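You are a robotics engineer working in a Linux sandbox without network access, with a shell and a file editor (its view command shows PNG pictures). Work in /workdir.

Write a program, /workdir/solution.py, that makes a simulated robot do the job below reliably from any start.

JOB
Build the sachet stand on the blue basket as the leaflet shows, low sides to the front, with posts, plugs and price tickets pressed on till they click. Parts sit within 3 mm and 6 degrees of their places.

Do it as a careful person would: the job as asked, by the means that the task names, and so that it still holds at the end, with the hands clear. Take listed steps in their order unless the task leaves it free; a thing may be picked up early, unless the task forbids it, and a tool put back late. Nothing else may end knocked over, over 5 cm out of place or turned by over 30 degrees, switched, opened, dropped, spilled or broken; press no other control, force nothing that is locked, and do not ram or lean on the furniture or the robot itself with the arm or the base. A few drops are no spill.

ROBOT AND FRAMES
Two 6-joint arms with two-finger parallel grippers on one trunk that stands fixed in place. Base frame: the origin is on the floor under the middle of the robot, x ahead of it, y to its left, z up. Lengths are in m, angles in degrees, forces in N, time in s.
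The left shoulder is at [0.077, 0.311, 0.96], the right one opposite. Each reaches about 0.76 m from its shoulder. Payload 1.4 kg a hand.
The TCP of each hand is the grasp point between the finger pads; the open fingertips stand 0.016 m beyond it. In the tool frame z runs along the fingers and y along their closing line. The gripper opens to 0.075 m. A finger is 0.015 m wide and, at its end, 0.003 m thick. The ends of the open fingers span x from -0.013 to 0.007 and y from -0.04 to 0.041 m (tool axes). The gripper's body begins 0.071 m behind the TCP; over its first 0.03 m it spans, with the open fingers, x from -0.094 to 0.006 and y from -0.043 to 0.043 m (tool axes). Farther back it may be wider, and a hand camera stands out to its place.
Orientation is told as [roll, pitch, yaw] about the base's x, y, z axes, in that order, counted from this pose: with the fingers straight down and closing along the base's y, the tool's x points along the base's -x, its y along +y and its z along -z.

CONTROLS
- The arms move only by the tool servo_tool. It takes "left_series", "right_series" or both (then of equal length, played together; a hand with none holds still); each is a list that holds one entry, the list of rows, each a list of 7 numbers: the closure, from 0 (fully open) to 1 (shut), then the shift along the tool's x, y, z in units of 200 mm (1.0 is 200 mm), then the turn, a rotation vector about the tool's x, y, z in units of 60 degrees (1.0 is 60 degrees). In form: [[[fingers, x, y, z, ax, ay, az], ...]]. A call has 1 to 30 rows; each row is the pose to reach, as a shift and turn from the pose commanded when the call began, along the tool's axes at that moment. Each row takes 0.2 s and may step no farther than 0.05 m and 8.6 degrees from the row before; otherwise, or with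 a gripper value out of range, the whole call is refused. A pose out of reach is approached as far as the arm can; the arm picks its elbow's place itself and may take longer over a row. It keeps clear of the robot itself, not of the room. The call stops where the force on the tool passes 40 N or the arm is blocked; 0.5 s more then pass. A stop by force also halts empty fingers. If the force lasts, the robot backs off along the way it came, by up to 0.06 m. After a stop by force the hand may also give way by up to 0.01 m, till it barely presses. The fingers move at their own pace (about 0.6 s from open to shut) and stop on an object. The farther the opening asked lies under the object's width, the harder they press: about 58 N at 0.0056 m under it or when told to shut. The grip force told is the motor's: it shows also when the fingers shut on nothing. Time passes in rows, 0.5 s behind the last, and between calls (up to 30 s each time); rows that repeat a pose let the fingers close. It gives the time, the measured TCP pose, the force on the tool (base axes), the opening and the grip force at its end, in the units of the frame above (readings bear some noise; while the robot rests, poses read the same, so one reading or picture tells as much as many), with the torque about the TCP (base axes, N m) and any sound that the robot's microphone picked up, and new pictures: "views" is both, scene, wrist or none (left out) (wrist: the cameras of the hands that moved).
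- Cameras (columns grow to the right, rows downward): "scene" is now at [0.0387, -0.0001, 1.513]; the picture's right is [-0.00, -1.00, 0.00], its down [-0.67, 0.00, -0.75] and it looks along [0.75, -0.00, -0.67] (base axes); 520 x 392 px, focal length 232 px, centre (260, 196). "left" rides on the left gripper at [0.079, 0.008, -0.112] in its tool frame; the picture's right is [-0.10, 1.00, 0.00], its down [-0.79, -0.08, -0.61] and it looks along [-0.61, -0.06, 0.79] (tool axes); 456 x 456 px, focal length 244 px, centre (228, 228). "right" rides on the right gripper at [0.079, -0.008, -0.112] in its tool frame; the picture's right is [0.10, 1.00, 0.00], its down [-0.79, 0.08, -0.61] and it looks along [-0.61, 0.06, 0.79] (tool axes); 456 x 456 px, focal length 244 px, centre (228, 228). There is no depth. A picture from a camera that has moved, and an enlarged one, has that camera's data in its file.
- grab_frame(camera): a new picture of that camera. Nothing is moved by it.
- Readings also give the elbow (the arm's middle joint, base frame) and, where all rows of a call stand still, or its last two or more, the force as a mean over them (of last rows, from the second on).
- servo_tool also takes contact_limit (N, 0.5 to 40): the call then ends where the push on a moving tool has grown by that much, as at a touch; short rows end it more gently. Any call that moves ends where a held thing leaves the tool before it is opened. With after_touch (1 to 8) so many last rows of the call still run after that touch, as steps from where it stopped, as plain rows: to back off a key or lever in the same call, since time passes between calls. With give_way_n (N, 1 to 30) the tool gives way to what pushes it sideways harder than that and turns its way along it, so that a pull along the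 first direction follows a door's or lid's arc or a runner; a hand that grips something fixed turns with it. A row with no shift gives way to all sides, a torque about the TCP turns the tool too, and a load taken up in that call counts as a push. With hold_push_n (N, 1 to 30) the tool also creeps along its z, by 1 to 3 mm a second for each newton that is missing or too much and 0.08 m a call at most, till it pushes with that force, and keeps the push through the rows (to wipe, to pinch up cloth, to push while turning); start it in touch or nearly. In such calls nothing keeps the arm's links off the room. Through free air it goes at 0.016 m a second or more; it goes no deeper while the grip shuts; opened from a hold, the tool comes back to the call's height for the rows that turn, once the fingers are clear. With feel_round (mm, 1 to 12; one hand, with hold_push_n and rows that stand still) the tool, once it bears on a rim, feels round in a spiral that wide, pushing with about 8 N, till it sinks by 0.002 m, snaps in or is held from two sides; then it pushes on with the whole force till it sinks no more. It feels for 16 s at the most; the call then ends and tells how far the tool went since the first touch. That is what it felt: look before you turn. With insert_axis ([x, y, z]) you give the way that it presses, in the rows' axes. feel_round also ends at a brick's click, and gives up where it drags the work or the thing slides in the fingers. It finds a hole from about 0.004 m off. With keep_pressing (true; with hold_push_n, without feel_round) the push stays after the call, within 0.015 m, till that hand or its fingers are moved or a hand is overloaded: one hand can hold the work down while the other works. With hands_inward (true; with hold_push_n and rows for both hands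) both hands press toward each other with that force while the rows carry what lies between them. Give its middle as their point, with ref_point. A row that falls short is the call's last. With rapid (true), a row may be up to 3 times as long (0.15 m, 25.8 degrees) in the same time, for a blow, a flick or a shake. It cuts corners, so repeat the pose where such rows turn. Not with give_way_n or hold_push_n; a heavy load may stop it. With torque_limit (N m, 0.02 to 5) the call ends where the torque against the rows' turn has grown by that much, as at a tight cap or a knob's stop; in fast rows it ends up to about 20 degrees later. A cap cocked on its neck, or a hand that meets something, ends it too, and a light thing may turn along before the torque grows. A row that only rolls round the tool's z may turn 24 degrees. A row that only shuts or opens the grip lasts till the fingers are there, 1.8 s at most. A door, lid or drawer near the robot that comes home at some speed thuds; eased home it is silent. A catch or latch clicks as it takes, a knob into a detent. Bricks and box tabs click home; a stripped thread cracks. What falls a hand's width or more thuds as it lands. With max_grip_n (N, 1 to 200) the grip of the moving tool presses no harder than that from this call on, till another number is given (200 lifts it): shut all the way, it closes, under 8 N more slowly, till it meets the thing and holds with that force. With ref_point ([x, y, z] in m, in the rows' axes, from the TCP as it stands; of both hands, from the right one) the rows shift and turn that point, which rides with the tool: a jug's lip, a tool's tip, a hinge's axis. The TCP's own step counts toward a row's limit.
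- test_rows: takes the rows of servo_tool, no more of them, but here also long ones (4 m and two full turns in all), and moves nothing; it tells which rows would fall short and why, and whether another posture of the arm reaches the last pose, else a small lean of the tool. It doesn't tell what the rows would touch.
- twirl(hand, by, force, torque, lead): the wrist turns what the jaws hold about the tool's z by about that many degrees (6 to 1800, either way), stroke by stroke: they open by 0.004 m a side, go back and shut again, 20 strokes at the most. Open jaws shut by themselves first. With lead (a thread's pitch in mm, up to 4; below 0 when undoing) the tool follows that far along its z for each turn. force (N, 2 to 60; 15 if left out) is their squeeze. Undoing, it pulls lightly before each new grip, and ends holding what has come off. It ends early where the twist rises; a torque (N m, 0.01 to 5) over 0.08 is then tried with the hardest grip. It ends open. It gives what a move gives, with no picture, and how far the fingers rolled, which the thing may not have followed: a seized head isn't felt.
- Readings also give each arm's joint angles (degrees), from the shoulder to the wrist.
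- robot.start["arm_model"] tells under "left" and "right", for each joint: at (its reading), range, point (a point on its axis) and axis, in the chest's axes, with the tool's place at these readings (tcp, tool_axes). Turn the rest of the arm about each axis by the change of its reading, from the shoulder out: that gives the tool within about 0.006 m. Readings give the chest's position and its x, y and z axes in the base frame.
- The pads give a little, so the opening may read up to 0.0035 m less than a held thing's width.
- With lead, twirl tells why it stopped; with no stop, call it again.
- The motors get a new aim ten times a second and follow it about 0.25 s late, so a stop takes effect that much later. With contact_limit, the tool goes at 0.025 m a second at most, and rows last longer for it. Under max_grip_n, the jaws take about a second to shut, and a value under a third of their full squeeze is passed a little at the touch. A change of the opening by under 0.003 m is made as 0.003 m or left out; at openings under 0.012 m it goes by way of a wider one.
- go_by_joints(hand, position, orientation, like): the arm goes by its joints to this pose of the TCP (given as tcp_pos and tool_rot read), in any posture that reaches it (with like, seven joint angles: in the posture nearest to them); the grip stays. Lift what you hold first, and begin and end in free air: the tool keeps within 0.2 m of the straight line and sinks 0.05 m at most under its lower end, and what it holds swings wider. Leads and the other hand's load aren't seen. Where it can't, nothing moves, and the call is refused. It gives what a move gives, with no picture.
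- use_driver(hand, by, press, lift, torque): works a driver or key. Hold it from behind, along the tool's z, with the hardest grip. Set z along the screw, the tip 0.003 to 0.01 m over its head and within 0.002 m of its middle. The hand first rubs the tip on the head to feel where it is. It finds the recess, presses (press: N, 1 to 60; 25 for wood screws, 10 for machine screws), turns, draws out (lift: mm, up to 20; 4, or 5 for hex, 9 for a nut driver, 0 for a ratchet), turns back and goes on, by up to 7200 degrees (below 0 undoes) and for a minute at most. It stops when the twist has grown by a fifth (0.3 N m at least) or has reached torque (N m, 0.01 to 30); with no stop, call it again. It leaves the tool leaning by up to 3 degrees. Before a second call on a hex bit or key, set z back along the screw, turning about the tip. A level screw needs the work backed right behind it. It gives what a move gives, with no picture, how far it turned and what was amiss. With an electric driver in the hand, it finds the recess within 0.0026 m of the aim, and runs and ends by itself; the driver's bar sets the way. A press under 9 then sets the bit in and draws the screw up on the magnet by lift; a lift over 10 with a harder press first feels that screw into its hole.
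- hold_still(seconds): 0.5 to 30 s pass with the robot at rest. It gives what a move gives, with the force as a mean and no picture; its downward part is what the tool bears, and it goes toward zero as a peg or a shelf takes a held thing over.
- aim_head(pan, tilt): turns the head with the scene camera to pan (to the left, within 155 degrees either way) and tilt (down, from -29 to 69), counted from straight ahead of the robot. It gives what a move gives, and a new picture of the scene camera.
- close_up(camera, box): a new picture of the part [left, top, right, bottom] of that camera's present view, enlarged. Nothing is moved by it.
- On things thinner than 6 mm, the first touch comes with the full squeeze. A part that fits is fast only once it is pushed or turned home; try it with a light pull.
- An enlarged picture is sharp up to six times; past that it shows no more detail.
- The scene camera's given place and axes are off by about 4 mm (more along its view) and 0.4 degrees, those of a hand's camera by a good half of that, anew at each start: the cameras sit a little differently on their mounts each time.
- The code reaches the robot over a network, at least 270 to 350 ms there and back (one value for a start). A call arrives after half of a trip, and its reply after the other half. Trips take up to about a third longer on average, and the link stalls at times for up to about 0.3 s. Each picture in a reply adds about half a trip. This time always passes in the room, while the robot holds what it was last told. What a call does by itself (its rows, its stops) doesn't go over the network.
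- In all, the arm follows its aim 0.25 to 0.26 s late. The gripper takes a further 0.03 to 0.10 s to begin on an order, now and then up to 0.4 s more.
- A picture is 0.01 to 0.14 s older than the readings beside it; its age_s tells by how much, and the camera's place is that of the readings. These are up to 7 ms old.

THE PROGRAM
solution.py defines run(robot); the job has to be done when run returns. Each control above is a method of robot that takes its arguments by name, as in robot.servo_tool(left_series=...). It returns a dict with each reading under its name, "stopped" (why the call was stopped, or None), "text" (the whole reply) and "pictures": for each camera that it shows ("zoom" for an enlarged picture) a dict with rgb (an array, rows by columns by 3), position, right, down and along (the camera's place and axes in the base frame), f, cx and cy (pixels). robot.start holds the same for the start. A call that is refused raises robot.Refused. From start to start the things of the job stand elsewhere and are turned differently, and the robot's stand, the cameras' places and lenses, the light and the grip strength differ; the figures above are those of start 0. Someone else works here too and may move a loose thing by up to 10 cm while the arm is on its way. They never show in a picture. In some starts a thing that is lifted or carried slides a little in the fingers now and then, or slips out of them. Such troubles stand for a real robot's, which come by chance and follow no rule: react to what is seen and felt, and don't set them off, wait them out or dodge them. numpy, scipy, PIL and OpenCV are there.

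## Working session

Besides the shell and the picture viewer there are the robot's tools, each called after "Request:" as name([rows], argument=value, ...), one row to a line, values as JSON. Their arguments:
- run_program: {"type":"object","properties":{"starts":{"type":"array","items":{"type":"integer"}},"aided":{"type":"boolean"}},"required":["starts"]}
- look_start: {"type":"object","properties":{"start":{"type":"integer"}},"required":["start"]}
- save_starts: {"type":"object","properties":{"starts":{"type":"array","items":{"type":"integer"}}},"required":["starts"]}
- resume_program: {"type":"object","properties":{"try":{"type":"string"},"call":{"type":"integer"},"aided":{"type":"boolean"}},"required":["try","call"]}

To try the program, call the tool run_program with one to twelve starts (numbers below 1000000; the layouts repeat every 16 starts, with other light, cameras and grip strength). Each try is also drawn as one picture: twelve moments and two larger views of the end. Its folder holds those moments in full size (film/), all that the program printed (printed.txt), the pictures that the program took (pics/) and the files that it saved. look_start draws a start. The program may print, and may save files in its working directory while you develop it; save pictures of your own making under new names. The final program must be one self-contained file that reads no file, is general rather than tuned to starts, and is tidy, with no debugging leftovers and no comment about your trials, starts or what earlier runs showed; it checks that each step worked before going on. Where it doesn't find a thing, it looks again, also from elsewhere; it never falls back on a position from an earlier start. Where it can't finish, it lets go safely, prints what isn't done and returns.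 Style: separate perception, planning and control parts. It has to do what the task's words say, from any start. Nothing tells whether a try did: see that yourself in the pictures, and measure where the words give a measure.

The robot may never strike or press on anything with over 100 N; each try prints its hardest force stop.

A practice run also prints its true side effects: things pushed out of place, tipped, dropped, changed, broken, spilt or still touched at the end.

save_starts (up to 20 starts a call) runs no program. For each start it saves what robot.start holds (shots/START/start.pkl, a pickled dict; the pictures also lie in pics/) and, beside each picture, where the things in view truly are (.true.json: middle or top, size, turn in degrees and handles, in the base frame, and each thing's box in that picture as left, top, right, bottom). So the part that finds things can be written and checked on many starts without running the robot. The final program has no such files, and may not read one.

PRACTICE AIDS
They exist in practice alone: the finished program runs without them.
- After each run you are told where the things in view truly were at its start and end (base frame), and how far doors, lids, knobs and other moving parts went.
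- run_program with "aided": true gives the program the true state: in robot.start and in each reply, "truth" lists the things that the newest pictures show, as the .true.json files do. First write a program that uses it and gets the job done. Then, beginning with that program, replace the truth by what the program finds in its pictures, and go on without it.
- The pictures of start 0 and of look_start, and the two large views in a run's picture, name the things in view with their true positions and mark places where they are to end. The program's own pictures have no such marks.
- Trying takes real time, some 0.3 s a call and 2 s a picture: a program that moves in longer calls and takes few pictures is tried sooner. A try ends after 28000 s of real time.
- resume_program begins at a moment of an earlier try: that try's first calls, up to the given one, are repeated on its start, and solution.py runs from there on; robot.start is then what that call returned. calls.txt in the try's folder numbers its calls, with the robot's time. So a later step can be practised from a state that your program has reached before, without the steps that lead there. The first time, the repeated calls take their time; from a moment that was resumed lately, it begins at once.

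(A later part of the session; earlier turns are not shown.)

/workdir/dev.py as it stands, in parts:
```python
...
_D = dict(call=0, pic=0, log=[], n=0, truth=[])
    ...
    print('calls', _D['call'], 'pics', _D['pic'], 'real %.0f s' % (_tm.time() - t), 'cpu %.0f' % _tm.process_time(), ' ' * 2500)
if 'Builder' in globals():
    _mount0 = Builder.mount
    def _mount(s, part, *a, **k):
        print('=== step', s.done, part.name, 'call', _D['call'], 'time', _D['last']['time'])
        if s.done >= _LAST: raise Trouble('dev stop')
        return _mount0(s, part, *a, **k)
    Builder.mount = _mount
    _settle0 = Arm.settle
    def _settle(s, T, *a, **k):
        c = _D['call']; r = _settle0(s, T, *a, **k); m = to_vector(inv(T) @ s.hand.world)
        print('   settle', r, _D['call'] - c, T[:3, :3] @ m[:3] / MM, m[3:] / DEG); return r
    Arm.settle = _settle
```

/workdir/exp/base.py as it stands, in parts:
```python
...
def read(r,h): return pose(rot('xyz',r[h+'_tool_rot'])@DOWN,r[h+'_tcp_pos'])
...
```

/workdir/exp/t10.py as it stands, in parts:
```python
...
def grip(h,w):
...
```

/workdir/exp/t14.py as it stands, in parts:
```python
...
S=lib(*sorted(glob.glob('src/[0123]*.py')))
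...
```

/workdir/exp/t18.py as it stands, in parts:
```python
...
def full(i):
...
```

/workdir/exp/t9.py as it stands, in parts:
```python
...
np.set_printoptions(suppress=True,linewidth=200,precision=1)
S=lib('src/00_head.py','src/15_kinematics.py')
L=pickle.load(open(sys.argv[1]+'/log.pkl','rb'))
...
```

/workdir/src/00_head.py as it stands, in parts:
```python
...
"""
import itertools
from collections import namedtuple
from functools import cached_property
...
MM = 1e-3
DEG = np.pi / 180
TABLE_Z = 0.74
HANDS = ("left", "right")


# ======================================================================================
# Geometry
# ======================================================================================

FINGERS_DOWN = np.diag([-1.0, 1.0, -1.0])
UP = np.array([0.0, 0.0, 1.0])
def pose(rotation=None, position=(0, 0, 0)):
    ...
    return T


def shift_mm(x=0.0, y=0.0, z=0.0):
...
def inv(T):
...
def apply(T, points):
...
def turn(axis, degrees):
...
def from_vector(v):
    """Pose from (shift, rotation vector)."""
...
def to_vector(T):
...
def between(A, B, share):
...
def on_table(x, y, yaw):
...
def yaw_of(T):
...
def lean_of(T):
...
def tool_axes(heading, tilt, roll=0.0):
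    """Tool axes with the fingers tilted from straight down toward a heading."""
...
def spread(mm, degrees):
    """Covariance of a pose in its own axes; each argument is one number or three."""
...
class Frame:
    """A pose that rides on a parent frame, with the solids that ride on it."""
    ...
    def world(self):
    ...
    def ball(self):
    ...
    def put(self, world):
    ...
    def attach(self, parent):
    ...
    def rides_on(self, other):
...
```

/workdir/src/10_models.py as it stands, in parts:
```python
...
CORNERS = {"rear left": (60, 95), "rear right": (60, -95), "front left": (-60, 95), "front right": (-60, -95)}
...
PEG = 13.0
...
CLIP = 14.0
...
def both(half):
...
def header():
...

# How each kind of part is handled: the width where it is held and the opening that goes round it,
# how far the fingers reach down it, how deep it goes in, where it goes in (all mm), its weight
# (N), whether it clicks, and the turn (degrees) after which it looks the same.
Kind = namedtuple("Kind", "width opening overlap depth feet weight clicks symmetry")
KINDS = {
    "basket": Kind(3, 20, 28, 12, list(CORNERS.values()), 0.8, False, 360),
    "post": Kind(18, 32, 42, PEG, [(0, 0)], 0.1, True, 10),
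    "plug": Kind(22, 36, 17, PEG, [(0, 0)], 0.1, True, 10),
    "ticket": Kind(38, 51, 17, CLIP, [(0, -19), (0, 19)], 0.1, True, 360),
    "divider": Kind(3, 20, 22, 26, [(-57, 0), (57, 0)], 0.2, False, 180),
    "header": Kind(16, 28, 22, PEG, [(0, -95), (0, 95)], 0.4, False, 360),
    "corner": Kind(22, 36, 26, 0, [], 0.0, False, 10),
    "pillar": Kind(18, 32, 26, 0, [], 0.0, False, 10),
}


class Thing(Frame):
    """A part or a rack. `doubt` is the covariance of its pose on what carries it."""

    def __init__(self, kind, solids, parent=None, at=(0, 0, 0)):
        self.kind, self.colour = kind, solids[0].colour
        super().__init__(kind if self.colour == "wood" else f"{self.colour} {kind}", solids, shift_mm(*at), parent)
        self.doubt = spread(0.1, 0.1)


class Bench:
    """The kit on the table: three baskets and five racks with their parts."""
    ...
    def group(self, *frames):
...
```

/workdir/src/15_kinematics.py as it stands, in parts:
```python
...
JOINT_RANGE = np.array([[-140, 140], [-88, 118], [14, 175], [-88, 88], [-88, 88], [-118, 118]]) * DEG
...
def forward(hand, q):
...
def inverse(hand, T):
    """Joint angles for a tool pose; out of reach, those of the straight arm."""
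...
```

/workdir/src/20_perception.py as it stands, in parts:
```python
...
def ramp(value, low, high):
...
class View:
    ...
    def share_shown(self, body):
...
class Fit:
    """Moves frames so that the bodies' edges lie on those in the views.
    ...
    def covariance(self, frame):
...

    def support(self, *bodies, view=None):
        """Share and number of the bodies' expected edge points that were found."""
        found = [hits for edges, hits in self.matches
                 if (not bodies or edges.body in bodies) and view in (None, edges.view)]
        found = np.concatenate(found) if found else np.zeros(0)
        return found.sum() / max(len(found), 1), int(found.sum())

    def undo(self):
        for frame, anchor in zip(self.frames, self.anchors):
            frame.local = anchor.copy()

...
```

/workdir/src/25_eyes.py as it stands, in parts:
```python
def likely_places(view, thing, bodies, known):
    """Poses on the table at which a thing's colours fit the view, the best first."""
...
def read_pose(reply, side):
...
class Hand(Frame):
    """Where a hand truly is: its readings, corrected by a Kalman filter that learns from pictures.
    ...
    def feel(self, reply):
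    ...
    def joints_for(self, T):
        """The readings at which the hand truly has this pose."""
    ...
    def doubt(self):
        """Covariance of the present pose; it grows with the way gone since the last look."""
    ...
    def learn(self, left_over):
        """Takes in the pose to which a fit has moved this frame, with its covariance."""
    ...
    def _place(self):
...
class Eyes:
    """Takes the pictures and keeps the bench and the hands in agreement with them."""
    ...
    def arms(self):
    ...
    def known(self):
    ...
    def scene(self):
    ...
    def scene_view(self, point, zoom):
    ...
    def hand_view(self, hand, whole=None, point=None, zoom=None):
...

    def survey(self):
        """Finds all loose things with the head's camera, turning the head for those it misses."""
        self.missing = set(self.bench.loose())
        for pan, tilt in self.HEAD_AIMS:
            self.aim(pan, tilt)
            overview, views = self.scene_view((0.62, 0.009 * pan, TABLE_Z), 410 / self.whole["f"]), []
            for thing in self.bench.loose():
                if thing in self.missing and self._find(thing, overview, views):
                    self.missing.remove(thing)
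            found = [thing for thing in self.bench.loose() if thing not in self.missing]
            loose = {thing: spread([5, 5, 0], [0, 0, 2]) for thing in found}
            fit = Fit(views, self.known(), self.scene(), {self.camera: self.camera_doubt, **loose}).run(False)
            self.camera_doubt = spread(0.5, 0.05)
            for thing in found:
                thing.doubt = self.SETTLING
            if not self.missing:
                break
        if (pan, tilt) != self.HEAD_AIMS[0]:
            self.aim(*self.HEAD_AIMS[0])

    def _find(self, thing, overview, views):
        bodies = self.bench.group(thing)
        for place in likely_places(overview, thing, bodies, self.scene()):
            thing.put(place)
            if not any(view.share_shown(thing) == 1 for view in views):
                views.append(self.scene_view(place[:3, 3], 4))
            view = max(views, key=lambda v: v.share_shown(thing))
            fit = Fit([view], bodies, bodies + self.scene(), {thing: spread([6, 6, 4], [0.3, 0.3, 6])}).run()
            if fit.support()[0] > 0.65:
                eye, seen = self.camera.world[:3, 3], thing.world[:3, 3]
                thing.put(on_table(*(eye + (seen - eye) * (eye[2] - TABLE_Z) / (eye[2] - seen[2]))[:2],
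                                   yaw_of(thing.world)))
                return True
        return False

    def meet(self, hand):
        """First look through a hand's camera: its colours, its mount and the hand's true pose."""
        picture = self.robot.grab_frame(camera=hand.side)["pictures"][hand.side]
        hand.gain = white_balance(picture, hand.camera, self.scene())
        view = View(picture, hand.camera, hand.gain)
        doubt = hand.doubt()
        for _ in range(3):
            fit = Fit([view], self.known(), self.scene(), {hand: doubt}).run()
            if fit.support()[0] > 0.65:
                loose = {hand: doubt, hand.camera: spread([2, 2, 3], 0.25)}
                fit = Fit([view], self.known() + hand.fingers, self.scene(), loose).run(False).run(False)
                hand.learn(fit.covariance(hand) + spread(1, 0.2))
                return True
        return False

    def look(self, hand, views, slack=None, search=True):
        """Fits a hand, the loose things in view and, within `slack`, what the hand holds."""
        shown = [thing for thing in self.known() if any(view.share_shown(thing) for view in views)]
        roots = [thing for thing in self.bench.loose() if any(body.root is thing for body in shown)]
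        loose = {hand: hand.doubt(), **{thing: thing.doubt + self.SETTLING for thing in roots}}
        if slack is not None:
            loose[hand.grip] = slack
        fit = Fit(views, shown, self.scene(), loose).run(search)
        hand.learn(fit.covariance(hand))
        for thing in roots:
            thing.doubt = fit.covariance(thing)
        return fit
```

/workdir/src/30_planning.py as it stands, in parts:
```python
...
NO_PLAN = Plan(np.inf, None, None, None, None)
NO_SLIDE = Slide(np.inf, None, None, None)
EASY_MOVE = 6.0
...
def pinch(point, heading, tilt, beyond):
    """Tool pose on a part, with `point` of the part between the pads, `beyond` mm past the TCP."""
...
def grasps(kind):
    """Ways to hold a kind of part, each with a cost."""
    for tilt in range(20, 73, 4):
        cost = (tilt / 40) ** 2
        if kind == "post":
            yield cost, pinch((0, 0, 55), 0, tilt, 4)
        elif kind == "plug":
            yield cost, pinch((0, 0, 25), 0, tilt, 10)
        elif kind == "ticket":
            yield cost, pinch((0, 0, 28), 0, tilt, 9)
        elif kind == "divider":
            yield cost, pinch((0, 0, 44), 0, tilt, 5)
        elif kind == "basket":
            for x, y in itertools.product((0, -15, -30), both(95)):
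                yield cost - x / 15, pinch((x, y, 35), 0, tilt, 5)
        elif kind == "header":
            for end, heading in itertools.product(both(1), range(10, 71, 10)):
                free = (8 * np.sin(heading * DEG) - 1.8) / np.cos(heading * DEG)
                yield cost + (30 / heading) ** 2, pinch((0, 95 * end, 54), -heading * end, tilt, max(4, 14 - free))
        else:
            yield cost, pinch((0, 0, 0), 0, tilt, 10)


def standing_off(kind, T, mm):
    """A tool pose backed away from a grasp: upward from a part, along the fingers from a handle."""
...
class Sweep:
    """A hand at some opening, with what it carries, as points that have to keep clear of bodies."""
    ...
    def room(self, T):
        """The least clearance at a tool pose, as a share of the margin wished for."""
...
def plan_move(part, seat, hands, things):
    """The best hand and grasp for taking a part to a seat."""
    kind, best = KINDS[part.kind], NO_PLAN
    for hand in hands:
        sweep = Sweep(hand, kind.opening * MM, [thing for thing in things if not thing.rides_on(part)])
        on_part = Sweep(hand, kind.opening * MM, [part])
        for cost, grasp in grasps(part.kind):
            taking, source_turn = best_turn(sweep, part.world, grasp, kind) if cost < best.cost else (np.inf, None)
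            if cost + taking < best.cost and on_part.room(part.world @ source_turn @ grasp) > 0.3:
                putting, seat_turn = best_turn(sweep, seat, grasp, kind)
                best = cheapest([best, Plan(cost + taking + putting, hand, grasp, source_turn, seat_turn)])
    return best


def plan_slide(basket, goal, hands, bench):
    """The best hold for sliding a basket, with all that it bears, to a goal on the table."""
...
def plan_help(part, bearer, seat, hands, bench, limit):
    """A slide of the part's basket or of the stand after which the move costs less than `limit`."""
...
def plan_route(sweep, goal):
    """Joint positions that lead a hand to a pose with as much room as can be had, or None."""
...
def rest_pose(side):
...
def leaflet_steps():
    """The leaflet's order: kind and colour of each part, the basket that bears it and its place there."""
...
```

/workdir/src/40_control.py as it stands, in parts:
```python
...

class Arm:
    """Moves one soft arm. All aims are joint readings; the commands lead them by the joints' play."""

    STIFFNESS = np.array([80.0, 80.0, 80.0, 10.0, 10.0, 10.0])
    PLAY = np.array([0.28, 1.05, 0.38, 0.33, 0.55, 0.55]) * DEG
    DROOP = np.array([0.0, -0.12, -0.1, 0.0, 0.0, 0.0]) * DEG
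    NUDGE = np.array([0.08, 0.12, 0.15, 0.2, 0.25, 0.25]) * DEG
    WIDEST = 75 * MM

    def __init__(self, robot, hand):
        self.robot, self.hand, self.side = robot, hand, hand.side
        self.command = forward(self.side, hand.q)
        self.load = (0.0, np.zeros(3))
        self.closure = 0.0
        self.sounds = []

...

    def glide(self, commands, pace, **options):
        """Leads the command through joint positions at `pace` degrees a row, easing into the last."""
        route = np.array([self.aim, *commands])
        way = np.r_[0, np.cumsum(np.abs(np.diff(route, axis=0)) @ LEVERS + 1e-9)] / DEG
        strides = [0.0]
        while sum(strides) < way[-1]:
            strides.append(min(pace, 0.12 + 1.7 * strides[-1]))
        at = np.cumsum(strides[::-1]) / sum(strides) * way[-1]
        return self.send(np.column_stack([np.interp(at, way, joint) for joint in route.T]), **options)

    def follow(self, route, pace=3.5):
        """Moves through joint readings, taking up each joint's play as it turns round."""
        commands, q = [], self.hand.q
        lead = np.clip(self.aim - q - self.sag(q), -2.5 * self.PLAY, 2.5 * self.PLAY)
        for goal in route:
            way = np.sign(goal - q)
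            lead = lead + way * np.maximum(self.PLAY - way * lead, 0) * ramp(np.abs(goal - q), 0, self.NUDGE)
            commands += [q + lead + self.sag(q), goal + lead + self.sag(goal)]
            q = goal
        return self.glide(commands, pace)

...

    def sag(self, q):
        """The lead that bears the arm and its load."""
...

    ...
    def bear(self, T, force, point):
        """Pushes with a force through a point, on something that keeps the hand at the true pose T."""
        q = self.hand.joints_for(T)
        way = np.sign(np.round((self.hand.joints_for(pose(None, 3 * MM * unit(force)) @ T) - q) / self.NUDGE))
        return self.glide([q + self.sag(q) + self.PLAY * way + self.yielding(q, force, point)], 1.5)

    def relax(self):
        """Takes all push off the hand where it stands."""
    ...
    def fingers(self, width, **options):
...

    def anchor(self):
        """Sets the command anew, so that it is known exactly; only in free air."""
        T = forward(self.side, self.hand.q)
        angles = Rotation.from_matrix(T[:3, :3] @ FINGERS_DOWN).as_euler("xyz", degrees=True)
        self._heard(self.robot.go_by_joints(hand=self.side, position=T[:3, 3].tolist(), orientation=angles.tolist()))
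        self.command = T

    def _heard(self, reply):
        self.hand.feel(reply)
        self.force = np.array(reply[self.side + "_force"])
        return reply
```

View /workdir/pics/lay.png

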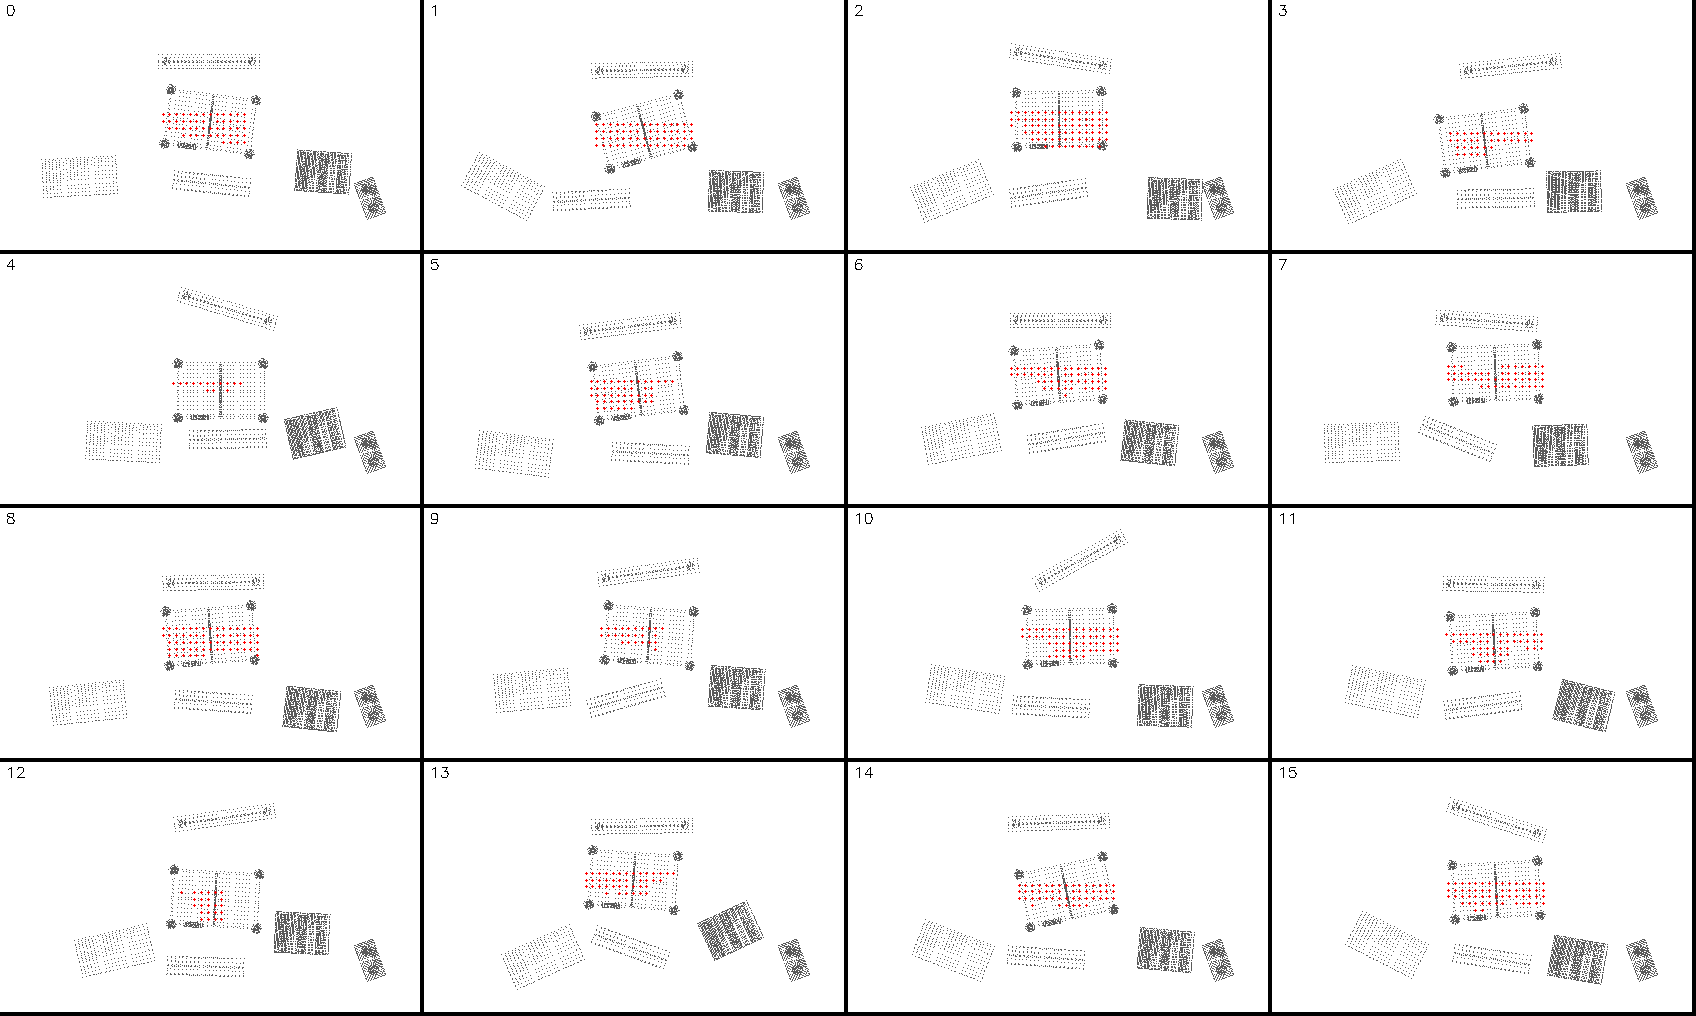

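```bash
cd /workdir && cat > exp/t19.py <<'EOF'
from t18 import *
B,H,part,c,seat=full(0)
h=H[1]; sw=S.Sweep(h,.028,[part])
for hd in range(10,71,10):
    free=(8*np.sin(hd*S.DEG)-1.8)/np.cos(hd*S.DEG)
    print(hd,round(free,1),[round(sw.room(part.world@S.pinch((0,-95,54),hd,t,max(4,14-free))),2) for t in (56,64,72)],[round(S.Sweep(h,.016,[S.Frame('p',part.solids[-1:],part.world)]).room(part.world@S.pinch((0,-95,54),hd,t,max(4,14-free))),2) for t in (56,64,72)])
EOF
./py exp/t19.py
```

```text
10 -0.4 [np.float64(-0.3), np.float64(-0.36), np.float64(-0.34)] [np.float64(-0.09), np.float64(-0.15), np.float64(-0.22)]
20 1.0 [np.float64(-0.29), np.float64(-0.25), np.float64(-0.2)] [np.float64(-0.24), np.float64(-0.28), np.float64(-0.34)]
30 2.5 [np.float64(-0.01), np.float64(0.0), np.float64(0.04)] [np.float64(-0.39), np.float64(-0.37), np.float64(-0.34)]
40 4.4 [np.float64(0.26), np.float64(0.26), np.float64(0.27)] [np.float64(-0.22), np.float64(-0.22), np.float64(-0.23)]
50 6.7 [np.float64(0.53), np.float64(0.5), np.float64(0.34)] [np.float64(-0.33), np.float64(-0.3), np.float64(-0.3)]
60 10.3 [np.float64(0.64), np.float64(0.6), np.float64(0.26)] [np.float64(-0.33), np.float64(-0.38), np.float64(-0.4)]
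70 16.7 [np.float64(0.65), np.float64(0.63), np.float64(0.26)] [np.float64(0.21), np.float64(0.18), np.float64(0.16)]
```

```bash
cd /workdir && cat > exp/ed.py <<'EOF'
def sub(f,a,b,n=1):
    f='/workdir/'+f
    s=open(f).read(); assert s.count(a)>=1,(f,a); assert n==0 or s.count(a)==1,('many',f,a); open(f,'w').write(s.replace(a,b))
def cut(f,a,z,b):
    """replace from marker a up to (not including) marker z (None = end)"""
    f='/workdir/'+f
    s=open(f).read(); assert s.count(a)==1,(f,a,s.count(a)); i=s.index(a); j=len(s) if z is None else s.index(z,i+1); open(f,'w').write(s[:i]+b+s[j:])
EOF
./py - <<'EOF'
from ed import *
f='src/30_planning.py'
cut(f,'''        elif kind == "header":''','''        else:
            yield cost, pinch((0, 0, 0)''','''        elif kind == "header":
            for end, heading, more in itertools.product(both(1), range(10, 61, 5), (-2, 0)):
                past_axis = (8 * np.sin(heading * DEG) - 1.8) / np.cos(heading * DEG)
                yield (cost + (55 - heading) ** 2 / 120,
                       pinch((0, 95 * end, 54), -heading * end, tilt + more, 16 - 0.8 * past_axis))
''')
sub(f,'on_part.room(part.world @ source_turn @ grasp) > 0.3','on_part.room(part.world @ grasp @ shift_mm(0, 0, -4)) > 0.3')

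f='src/40_control.py'
sub(f,'''class Arm:''','''class Stopped(Trouble):
    """A move ended early."""


class Arm:''')
cut(f,'''        self.sounds = []''','''    def glide''','''        self.clicked = False
        self.adrift = True

    @property
    def aim(self):
        return inverse(self.side, self.command)

    def send(self, commands, **options):
        """Plays joint commands, one a row."""
        for first in range(0, len(commands), 30):
            poses = [forward(self.side, np.clip(q, *JOINT_RANGE.T)) for q in commands[first:first + 30]]
            scale = np.repeat([0.2, 60 * DEG], 3)
            rows = [[self.closure, *(to_vector(inv(self.command) @ T) / scale).tolist()] for T in poses]
            reply = self._heard(self.robot.servo_tool(**{self.side + "_series": [rows]}, **options))
            self.command = poses[-1]
            if reply["stopped"]:
                self.command, self.adrift = read_pose(reply, self.side), True
                self.anchor()
                raise Stopped(reply["stopped"])

''')
sub(f,'''        return self.send(np.column_stack''','''        self.send(np.column_stack''')
cut(f,'''    def follow(''','''    def sag(''','''    def follow(self, route, pace=3.5, play=PLAY):
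        """Moves through joint readings, taking up each joint's play as it turns round."""
        commands, q = [], self.hand.q
        lead = np.clip(self.aim - q - self.sag(q), -2.5 * self.PLAY, 2.5 * self.PLAY)
        for goal in route:
            way = np.sign(goal - q)
            lead = lead + way * np.maximum(play - way * lead, 0) * ramp(np.abs(goal - q), 0, self.NUDGE)
            commands += [q + lead + self.sag(q), goal + lead + self.sag(goal)]
            q = goal
        self.glide(commands, pace)

    def line(self, T, pace=1.0, play=PLAY):
        """Moves the hand straight to a true pose."""
        start = self.hand.world
        count = 1 + int(np.linalg.norm(T[:3, 3] - start[:3, 3]) / (15 * MM))
        self.follow([self.hand.joints_for(between(start, T, k / count)) for k in range(1, count + 1)], pace, play)

    def shift(self, mm, pace=1.0):
        self.line(shift_mm(*mm) @ self.hand.world, pace)

    def settle(self, T, within, points=((0, 0, 0),)):
        """Creeps to a true pose till `points` (in the hand's axes) are `within` mm of their places."""
        play = 0.85 * self.PLAY
        for attempt in range(9):
            miss = (apply(T, points) - apply(self.hand.world, points)) / MM
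            twist = to_vector(inv(T) @ self.hand.world)[3:]
            worst = max(np.hypot(*miss.T[:2]).max() / within, abs(miss[:, 2].mean()) / 1.4, np.abs(twist).max() / DEG)
            if worst < 1 + 0.12 * attempt:
                return
            goal = T @ from_vector(np.r_[0, 0, 0, np.clip(twist, -0.15 * DEG, 0.15 * DEG)])
            goal[:3, 3] += (apply(T, points) - apply(goal, points)).mean(0)
            before, wanted = self.hand.q, self.hand.joints_for(goal)
            self.line(goal, 0.7, play)
            overshoot = np.sign(wanted - before) * (self.hand.q - wanted)
            play = np.maximum(play - np.maximum(overshoot, 0), 0.3 * self.PLAY)

''')
sub(f,'PLAY = np.array([0.28,','PLAY = np.array([0.24,')
sub(f,'        return self.glide([q + self.sag(q) + self.PLAY','        self.glide([q + self.sag(q) + self.PLAY')
cut(f,'''    def anchor(''',None,'''    def anchor(self):
        """Sets the command anew where it is no longer known exactly."""
        T = forward(self.side, self.hand.q)
        angles = Rotation.from_matrix(T[:3, :3] @ FINGERS_DOWN).as_euler("xyz", degrees=True).tolist()
        if self.adrift:
            with contextlib.suppress(self.robot.Refused):
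                self._heard(self.robot.go_by_joints(hand=self.side, position=T[:3, 3].tolist(), orientation=angles))
                self.command, self.adrift = T, False

    def _heard(self, reply):
        self.hand.feel(reply)
        self.clicked |= "snap" in str(reply.get("heard"))
        return reply


''')
sub('src/00_head.py','import itertools\n','import contextlib\nimport itertools\n')
sub('src/00_head.py','''HANDS = ("left", "right")
''','''HANDS = ("left", "right")


class Trouble(Exception):
    """A step did not work."""
''')

f='src/25_eyes.py'
cut(f,'''    def _find(''','''    def meet(''','''    def _find(self, thing, overview, views):
        bodies, was, sightings = self.bench.group(thing), thing.world, [(0.0, None)]
        for place in likely_places(overview, thing, bodies, self.scene()):
            thing.put(place)
            if not any(view.share_shown(thing) == 1 for view in views):
                views.append(self.scene_view(place[:3, 3], 4))
            view = max(views, key=lambda v: v.share_shown(thing))
            fit = Fit([view], bodies, bodies + self.scene(), {thing: spread([6, 6, 4], [0.3, 0.3, 6])}).run()
            sightings.append((fit.support()[0], thing.world))
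            if fit.support()[0] > 0.7:
                break
        share, T = max(sightings, key=lambda sighting: sighting[0])
        if share < 0.5:
            thing.put(was)
            return False
        eye, seen = self.camera.world[:3, 3], T[:3, 3]
        thing.put(on_table(*(eye + (seen - eye) * (eye[2] - TABLE_Z) / (eye[2] - seen[2]))[:2], yaw_of(T)))
        return True

    def _gone(self, thing, overview):
        """Whether a thing fails to show where it was last seen."""
        fit = Fit([overview], self.bench.group(thing), self.scene(), {thing: spread([3, 3, 1], [0.1, 0.1, 2])}).run()
        fit.undo()
        return fit.misses()

''')
cut(f,'''    def survey(''','''            found = [thing''','''    def survey(self):
        """Finds the loose things with the head's camera, turning the head for those that it misses."""
        for pan, tilt in self.HEAD_AIMS:
            self.aim(pan, tilt)
            overview, views = self.scene_view((0.62, 0.009 * pan, TABLE_Z), 410 / self.whole["f"]), []
            self.missing |= {t for t in self.bench.loose() if t not in self.missing and self._gone(t, overview)}
            for thing in self.bench.loose():
                if thing in self.missing and self._find(thing, overview, views):
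                    self.missing.remove(thing)
''')
sub(f,'''            fit = Fit(views, self.known(), self.scene(), {self.camera''','''            Fit(views, self.known(), self.scene(), {self.camera''')
cut(f,'''    def look(''',None,'''    def look(self, hand, views, wanted=(), slack=None, search=True):
        """Fits a hand, the loose things in view and the frames in `slack`; `wanted` things have to show."""
        shown = [thing for thing in self.known() if any(view.share_shown(thing) for view in views)]
        roots = [thing for thing in self.bench.loose() if any(body.root is thing for body in shown)]
        loose = {hand: hand.doubt(), **{thing: thing.doubt + self.SETTLING for thing in roots}, **(slack or {})}
        fit = Fit(views, shown, self.scene(), loose).run(search)
        lost = [thing for thing in roots if fit.misses(*self.bench.group(thing))]
        lost += [thing for thing in wanted if fit.misses(thing)]
        if lost:
            fit.undo()
            raise Trouble(f"the {lost[0].name} is not where it was")
        hand.learn(fit.covariance(hand))
        for thing in roots:
            thing.doubt = fit.covariance(thing)
        return fit


''')
f='src/20_perception.py'
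cut(f,'''    def support(''','''    def undo(''','''    def support(self, *bodies):
        """The share of the bodies' expected edge points that were found, and how many were expected."""
        found = np.concatenate([[]] + [hits for edges, hits in self.matches if not bodies or edges.body in bodies])
        return found.sum() / max(len(found), 1), len(found)

    def misses(self, *bodies):
        """Whether the views speak against the bodies being where they are thought to be."""
        share, expected = self.support(*bodies)
        return (0.5 - share) * expected > 15

''')
EOF
cat > src/50_job.py <<'EOF'
# ======================================================================================
# The job
# ======================================================================================

class Builder:
    FRESH_GRIP = spread([1.5, 0.5, 1.5], [1, 2, 1])
    CARRIED_GRIP = spread([2, 0.4, 2], [1, 4, 1])
    STILL_GRIP = spread([0.4, 0.2, 0.4], [0.3, 0.7, 0.3])

    def __init__(self, robot):
        self.bench = Bench()
        self.hands = [Hand(side, robot.start) for side in HANDS]
        self.arms = {hand: Arm(robot, hand) for hand in self.hands}
        self.eyes = Eyes(robot, self.bench, self.hands)
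        self.done = 0
        self.home = None

    def get_ready(self):
        for arm in self.arms.values():
            arm.follow([inverse(arm.side, rest_pose(arm.side))])
            arm.anchor()
        self.eyes.survey()
        for hand, side in zip(self.hands, (1, -1)):
            for _ in range(3):
                self.travel(hand, pose(tool_axes(-15 * side, 8), (0.42, 0.22 * side - 0.03, 0.91)))
                if self.eyes.meet(hand):
                    break
                self.take_stock()

    def take_stock(self):
        """Takes the hands out of the way and looks where everything is."""
        for hand in self.hands:
            self.park(hand)
        self.eyes.survey()

    def park(self, hand):
        if np.linalg.norm((hand.world - rest_pose(hand.side))[:3, 3]) > 0.05:
            self._go(hand, rest_pose(hand.side))

    def travel(self, hand, goal):
        for other in self.hands:
            if other is not hand:
                self.park(other)
        self._go(hand, goal)

    def _go(self, hand, goal):
        carried = self.bench.group(hand)
        sweep = Sweep(hand, hand.width, [thing for thing in self.eyes.known() if thing not in carried], carried)
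        route = plan_route(sweep, goal)
        if route is None:
            raise Trouble(f"there is no free way for the {hand.side} hand")
        self.arms[hand].anchor()
        self.arms[hand].follow(route[1:])

    def build(self):
        for kind, colour, bearer, at in list(leaflet_steps())[self.done:]:
            parts = [thing for thing in self.bench.things
                     if (thing.kind, thing.colour) == (kind, colour) and not thing.rides_on(self.bench.stand)]
            part = min(parts, key=lambda part: part.world[1, 3])
            self.insist(self.mount, part, self.bench.baskets[bearer], shift_mm(*at))
            self.done += 1
        self.insist(self.put_stand_back)
        self.take_stock()

    def insist(self, action, *arguments):
        for _ in range(4):
            try:
                return action(*arguments)
            except Trouble as trouble:
                print(f"{trouble}; looking again")
                self.back_off()
                self.take_stock()
        action(*arguments)

    def back_off(self):
        for hand, arm in self.arms.items():
            for part in self.bench.group(hand):
                if hand.width < 0.3 * KINDS[part.kind].width * MM:
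                    raise Trouble(f"the {part.name} slipped out of the hand")
            if np.linalg.norm((hand.world - rest_pose(hand.side))[:3, 3]) > 0.05:
                arm.line(hand.world @ shift_mm(0, 0, -30) if not self.bench.group(hand) else shift_mm(0, 0, 30) @ hand.world)

    def mount(self, part, bearer, seat):
        if part.root not in self.hands:
            plan = plan_move(part, bearer.world @ seat, self.hands, self.eyes.known())
            if plan.cost > 2 * EASY_MOVE:
                slide = plan_help(part, bearer, seat, self.hands, self.bench, plan.cost)
                if slide.handle:
                    self.slide(slide)
                    plan = plan_move(part, bearer.world @ seat, self.hands, self.eyes.known())
            if plan is NO_PLAN:
                raise Trouble(f"no hand can take the {part.name}")
            part.local = part.local @ plan.source_turn
            self.seat_turn = plan.seat_turn
            self.pick(plan.hand, part, plan.grasp)
        self.place(part.root, part, bearer, seat @ self.seat_turn)

    def put_stand_back(self):
        stand = self.bench.stand
        if self.home is not None and np.linalg.norm((stand.world - self.home)[:3, 3]) > 35 * MM:
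            slide = plan_slide(stand, self.home, self.hands, self.bench)
            if slide is NO_SLIDE:
                raise Trouble("the stand cannot be slid back")
            self.slide(slide)

    def slide(self, slide):
        """Slides a basket, with all that it bears, over the table."""
        handle, basket, hand = slide.handle, slide.handle.parent, slide.plan.hand
        arm, kind = self.arms[hand], KINDS[handle.kind]
        if basket is self.bench.stand and self.home is None:
            self.home = basket.world
        handle.local = handle.local @ slide.plan.source_turn
        self.take_hold(hand, handle, slide.plan.grasp)
        held = inv(hand.world) @ basket.world
        arm.line(slide.goal @ inv(held), 0.5)
        arm.relax()
        arm.fingers(kind.opening * MM)
        moved = hand.world @ held
        basket.put(on_table(*moved[:2, 3], yaw_of(moved)))
        basket.doubt = spread([5, 5, 0], [0, 0, 3])
        arm.line(standing_off(kind, hand.world, kind.overlap + 28))
        self.eyes.look(hand, self.close_views(hand, basket))

    def take_hold(self, hand, part, grasp):
        arm, kind, eyes = self.arms[hand], KINDS[part.kind], self.eyes

        def at(mm):
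            return standing_off(kind, part.world @ grasp, mm)

        arm.fingers(kind.opening * MM)
        self.travel(hand, at(kind.overlap + 28))
        eyes.look(hand, [eyes.hand_view(hand)], [part])
        arm.settle(at(kind.overlap + 8), 2.0)
        arm.line(at(5))
        eyes.look(hand, [eyes.hand_view(hand)], search=False)
        arm.settle(at(0), 1.0)
        arm.fingers(0)
        if not -3.5 < hand.width / MM - kind.width < 1.5 or hand.width < 0.8 * MM:
            arm.fingers(kind.opening * MM)
            raise Trouble(f"the fingers did not close on the {part.name}")

    def pick(self, hand, part, grasp):
        arm, kind, eyes = self.arms[hand], KINDS[part.kind], self.eyes
        self.take_hold(hand, part, grasp)
        hand.grip.local = np.eye(4)
        part.attach(hand.grip)
        part.local[1, 3] -= (part.local @ grasp)[1, 3]
        eyes.look(hand, [eyes.hand_view(hand)], slack={hand.grip: self.FRESH_GRIP}, search=False)
        arm.load = (kind.weight, apply(inv(hand.world) @ part.world, part.ball[0]))
        start = hand.world
        for rise in (8, kind.depth + 4, kind.depth + 30):
            arm.line(shift_mm(0, 0, rise) @ start)
        eyes.look(hand, self.close_views(hand, part), [part], {hand.grip: self.CARRIED_GRIP})

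    def close_views(self, hand, part):
        whole = self.eyes.hand_view(hand)
        centre = apply(part.world, (0, 0, 15 * MM))
        if part.ball[1] > 0.05:
            return [whole, self.eyes.scene_view(centre, 4.5)]
        return [whole, self.eyes.hand_view(hand, whole, centre, 3), self.eyes.scene_view(centre, 6)]

    def place(self, hand, part, bearer, seat):
        arm, kind, eyes = self.arms[hand], KINDS[part.kind], self.eyes
        feet = np.array([(x, y, 0) for x, y in kind.feet]) * MM

        def held():
            return inv(hand.world) @ part.world

        def at(height):
            return bearer.world @ seat @ shift_mm(0, 0, height) @ inv(held())

        def height():
            return (inv(bearer.world @ seat) @ part.world)[2, 3] / MM

        self.travel(hand, at(kind.depth + 25))
        eyes.look(hand, [eyes.hand_view(hand)], [part], {hand.grip: self.CARRIED_GRIP})
        arm.line(at(kind.depth + 8))
        eyes.look(hand, self.close_views(hand, part), [part], {hand.grip: self.FRESH_GRIP}, search=False)
        arm.settle(at(kind.depth + 3), kind.within, apply(held(), feet))
        arm.clicked = False
        arm.shift((0, 0, -8), 0.5)
        arm.shift((0, 0, -height()), 0.7)
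        if height() > 5:
            arm.shift((0, 0, -height()), 0.7)
        if height() > 7:
            raise Trouble(f"the {part.name} did not go in")
        if kind.clicks:
            eyes.look(hand, [eyes.hand_view(hand)], slack={hand.grip: self.STILL_GRIP}, search=False)
            self.press(arm, held()[:3, 3])
        arm.load = (0.0, np.zeros(3))
        arm.relax()
        arm.fingers(kind.opening * MM)
        part.attach(bearer)
        part.local = seat.copy()
        arm.shift((0, 0, kind.overlap + 10))
        eyes.look(hand, self.close_views(hand, part), [part], {part: spread([1, 1, 4], 2)})
        miss = to_vector(inv(seat) @ part.local)
        arm.shift((0, 0, 15))
        if kind.clicks and not arm.clicked:
            raise Trouble(f"the {part.name} did not click")
        if np.linalg.norm(miss[:3]) > 2.5 * MM or np.linalg.norm(miss[3:5]) > 4 * DEG:
            raise Trouble(f"the {part.name} does not sit in its place")
        part.local = seat.copy()

    def press(self, arm, point):
        """Presses straight down through a point of the hand, harder and harder till it clicks."""
        T = arm.hand.world.copy()
        with contextlib.suppress(Stopped):
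            for force in (4, 7, 10, 13, 16, 18, 20, 22, 24):
                if not arm.clicked:
                    arm.bear(T, -force * UP, point)
            arm.bear(T, -0.1 * UP, point)


def run(robot):
    builder = Builder(robot)
    builder.get_ready()
    builder.build()
EOF
./py - <<'EOF'
from ed import *
cut('src/10_models.py','# How each kind','''class Thing''','''# How each kind of part is handled: the width where it is held and the opening that goes round it,
# how far the fingers reach down it, how deep it goes in, where it goes in and how closely it has
# to be aimed (all mm), its weight (N), whether it clicks, and the turn (degrees) after which it
# looks the same. Corners and pillars are the handles by which a basket is slid.
Kind = namedtuple("Kind", "width opening overlap depth feet within weight clicks symmetry")
KINDS = {
    "basket": Kind(3, 20, 28, 12, list(CORNERS.values()), 1.3, 0.8, False, 360),
    "post": Kind(18, 32, 42, PEG, [(0, 0)], 1.1, 0.1, True, 10),
    "plug": Kind(22, 36, 17, PEG, [(0, 0)], 1.1, 0.1, True, 10),
    "ticket": Kind(38, 51, 17, CLIP, [(0, -19), (0, 19)], 0.7, 0.1, True, 360),
    "divider": Kind(3, 20, 22, 26, [(-57, 0), (57, 0)], 0.8, 0.2, False, 180),
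    "header": Kind(16, 28, 22, PEG, [(0, -95), (0, 95)], 1.5, 0.4, False, 360),
    "corner": Kind(22, 36, 26, 0, [], 0, 0, False, 10),
    "pillar": Kind(18, 32, 26, 0, [], 0, 0, False, 10),
}


''')
cut('dev.py',"if 'Builder' in globals():",None,'''if 'Builder' in globals():
    _LAST = globals().get('_LAST', 99)
    def _dump(b):
        fr = b.bench.things + [h.grip for h in b.hands]
        return dict(call=_D['call'], b={k: v for k, v in vars(b).items() if k in ('done', 'home', 'seat_turn')},
            things=[(t.local, t.doubt, None if t.parent is None else fr.index(t.parent)) for t in b.bench.things],
            hands=[({k: getattr(h, k) for k in ('state', 'covariance', 'gain', 'q', 'seen_at', 'width', 'mount')}, h.camera.local, h.grip.local,
                    {k: getattr(b.arms[h], k) for k in ('command', 'load', 'closure', 'adrift')}) for h in b.hands],
            eyes=({k: getattr(b.eyes, k) for k in ('camera_doubt', 'gain')}, {**b.eyes.whole, 'rgb': None}, b.eyes.head.local, b.eyes.camera.local, [fr.index(t) for t in b.eyes.missing]))
    def _load(b, d):
        fr = b.bench.things + [h.grip for h in b.hands]; vars(b).update(d['b'])
        for t, (l, c, p) in zip(b.bench.things, d['things']): t.local, t.doubt, t.parent = l.copy(), c, None if p is None else fr[p]
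        for h, (v, c, g, a) in zip(b.hands, d['hands']):
            vars(h).update({k: np.copy(x) if isinstance(x, np.ndarray) else x for k, x in v.items()}); h.camera.local, h.grip.local = c, g; vars(b.arms[h]).update(a); h._place()
        v, w, b.eyes.head.local, b.eyes.camera.local, m = d['eyes']; vars(b.eyes).update(v)
        b.eyes.whole = {**w, 'rgb': np.zeros((392, 520, 3))}; b.eyes.missing = {fr[k] for k in m}
    _init0 = Builder.__init__
    def _init(s, robot):
        _D['b'] = s
        if '_SNAP' not in globals(): return _init0(s, robot)
        import base64
        d = _pk.loads(base64.b64decode(_SNAP)); _D['call'] = d['call']; _D['last'] = d['last']
        pic = dict(right=[1, 0, 0], down=[0, 1, 0], along=[0, 0, 1], position=[0, 0, 0])
        robot.start = {**d['last'], 'pictures': dict(left=pic, right=pic)}
        _init0(s, robot); _load(s, d); s.get_ready = lambda: None
    Builder.__init__ = _init
    def _snap(name):
        with open('snaps.pkl', 'ab') as f: _pk.dump((name, {**_dump(_D['b']), 'pic': _D['pic'], 'last': {k: v for k, v in _D['last'].items() if k not in ('pictures', 'text', 'truth')}}), f)
    _mount0 = Builder.mount
    def _mount(s, part, bearer, seat, *a, **k):
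        print('=== step', s.done, part.name, 'call', _D['call'], 'time', _D['last']['time'], 'cpu %.0f' % _tm.process_time())
        _snap('step%d' % s.done); _D['part'] = (part, bearer, seat)
        if s.done >= _LAST: raise RuntimeError('dev stop')
        return _mount0(s, part, bearer, seat, *a, **k)
    Builder.mount = _mount
    _look0 = Eyes.look
    def _look(s, *a, **k):
        _snap('fit%03d' % (_D['n'] + 1)); r = _look0(s, *a, **k); _say('seen'); return r
    Eyes.look = _look
    _survey0 = Eyes.survey
    def _survey(s, *a, **k):
        if s.whole: _snap('survey%d' % _D['call'])
        r = _survey0(s, *a, **k); print('   survey: missing', [t.name for t in s.missing]); return r
    Eyes.survey = _survey
    def _say(tag, arm=None):
        if 'part' not in _D: return
        part, bearer, seat = _D['part']; M = inv(bearer.world @ seat) @ part.world
        if np.linalg.norm(M[:3, 3]) > 0.045: return
        yaw = (yaw_of(M) + KINDS[part.kind].symmetry / 2) % KINDS[part.kind].symmetry - KINDS[part.kind].symmetry / 2
        print('     %s c%d' % (tag, _D['call']), np.round(M[:3, 3] / MM, 1), np.round([M[0, 2] / DEG, M[1, 2] / DEG, yaw], 1), 'F', _D['last'][arm.side + '_force'] if arm else '')
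    def _hook(name):
        f0 = getattr(Arm, name)
        def f(s, *a, **k):
            c = _D['call']; r = f0(s, *a, **k)
            if name == 'settle':
                m = to_vector(inv(a[0]) @ s.hand.world); print('   settle', _D['call'] - c, np.round(a[0][:3, :3] @ m[:3] / MM, 1), np.round(m[3:] / DEG, 1))
            if name == 'fingers' and a[0] == 0: print('   width', s.hand.width)
            _say(name + (' %.0f' % np.linalg.norm(a[1]) if name == 'bear' else ''), s); return r
        setattr(Arm, name, f)
    for _n in ('settle', 'shift', 'bear', 'fingers'): _hook(_n)
    _hold0 = Builder.take_hold
    def _hold(s, hand, part, grasp, *a, **k):
        print('   hold', hand.side, part.name, 'tilt %.0f' % (180 - lean_of(grasp)), 'hd %.0f' % yaw_of(grasp @ pose(turn('y', 180))), np.round(grasp[:3, 3] / MM), 'q', np.round(hand.joints_for(part.world @ grasp) / DEG))
        return _hold0(s, hand, part, grasp, *a, **k)
    Builder.take_hold = _hold
''')
EOF
cat > show.sh <<'EOF'
#!/bin/bash
# show.sh run from to : printed.txt between steps, compact
awk -v a="$2" -v b="$3" '/^=== step/{s=$3} s!=""&&s>=a&&s<=b' runs/$1/printed.txt | sed -E 's/ +/ /g; s/\[ /[/g; s/ \]/]/g; s/ p[0-9]+ [0-9.]+s//; s/\| [a-z ]{5,6} +(0\.[6-9]|1\.0)[0-9]\/[0-9]+ 0\.[0-9] ?//g; s/\| [a-z ]{5,6} +0.00\/0 0.0 ?//g; s/-0\.([] ])/0\1/g; s/\.([] ])/\1/g; s/,//g' | cut -c1-220
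EOF
echo '' > exp/opt.py; ./py build.py exp/opt.py; (timeout 550 ./py exp/t17.py 0 1 2 3 4 5 6 7 > /tmp/a.txt 2>&1 &) ; timeout 550 ./py exp/t17.py 8 9 10 11 12 13 14 15 > /tmp/b.txt 2>&1; sleep 20; cat /tmp/a.txt /tmp/b.txt | grep -v green | grep -E "header|slide|Error"
```

```text
1687 lines
0 red basket l60/16(12:0.8,67:3.3) slide red basket [-30.   0.] left y-95 32 2.0 l56/5 4s route 4 0.2s
0 yellow header NONE slide blue basket [-30.  15.] left y95 68 3.7 r68/9(24:1.2,66:3.3) hd35 y-102 46s route 4 0.3s
1 yellow header l72/15(17:0.5,63:3.3) slide blue basket [-15. -15.] left y95 68 4.0 l70/9 hd-40 y102 65s route 4 0.2s
2 yellow header NONE slide blue basket [-30.  30.] left y95 68 3.9 r68/6 hd44 y-102 59s route 4 0.1s
3 yellow header r68/11(27:1.5,58:3.3) hd29 y-101 12s route 4 0.2s
4 red basket l60/14(13:0.8,58:3.3) slide red basket [-30.   0.] left y95 56 3.1 l56/5 3s route 4 0.2s
4 yellow header r68/9(32:0.6,39:3.3) hd55 y-102 1s route 4 0.4s
5 yellow header l70/10(28:0.6,49:3.3) slide blue basket [  0. -15.] left y95 68 4.0 l68/6 hd-50 y102 13s route 4 0.2s
6 yellow header NONE slide blue basket [-30.  30.] left y95 68 4.1 r68/8 hd40 y-102 61s route 4 0.2s
7 yellow header NONE slide blue basket [-15.  60.] right y95 68 4.7 r68/7 hd40 y-102 63s route 4 0.2s
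8 yellow header NONE slide blue basket [-15.  30.] left y95 68 4.2 r68/7 hd40 y-102 81s route 4 0.2s
9 yellow header NONE slide blue basket [-30. -15.] left y95 68 3.5 l72/12(26:0.5,47:3.3) hd-39 y102 32s route 4 0.2s
10 yellow header NONE slide blue basket [-30. -75.] left y95 68 3.5 l72/12(22:0.5,38:3.3) hd-50 y102 36s route 4 0.2s
11 yellow header NONE slide blue basket [-15.  30.] left y95 68 4.2 r66/6 hd45 y-102 50s route 4 0.2s
12 yellow header r70/20(21:1.0,72:2.3) hd14 y-98 7s route 7 0.9s
13 yellow header NONE slide blue basket [-15.  30.] right y-95 68 4.3 r68/9 hd35 y-102 48s route 4 0.5s
14 yellow header l72/16(22:0.4,61:3.3) hd-29 y101 33s route 8 1.1s
15 yellow header NONE slide blue basket [-45.  30.] left y95 68 4.3 r64/5 hd49 y-102 38s route 4 0.1s
```

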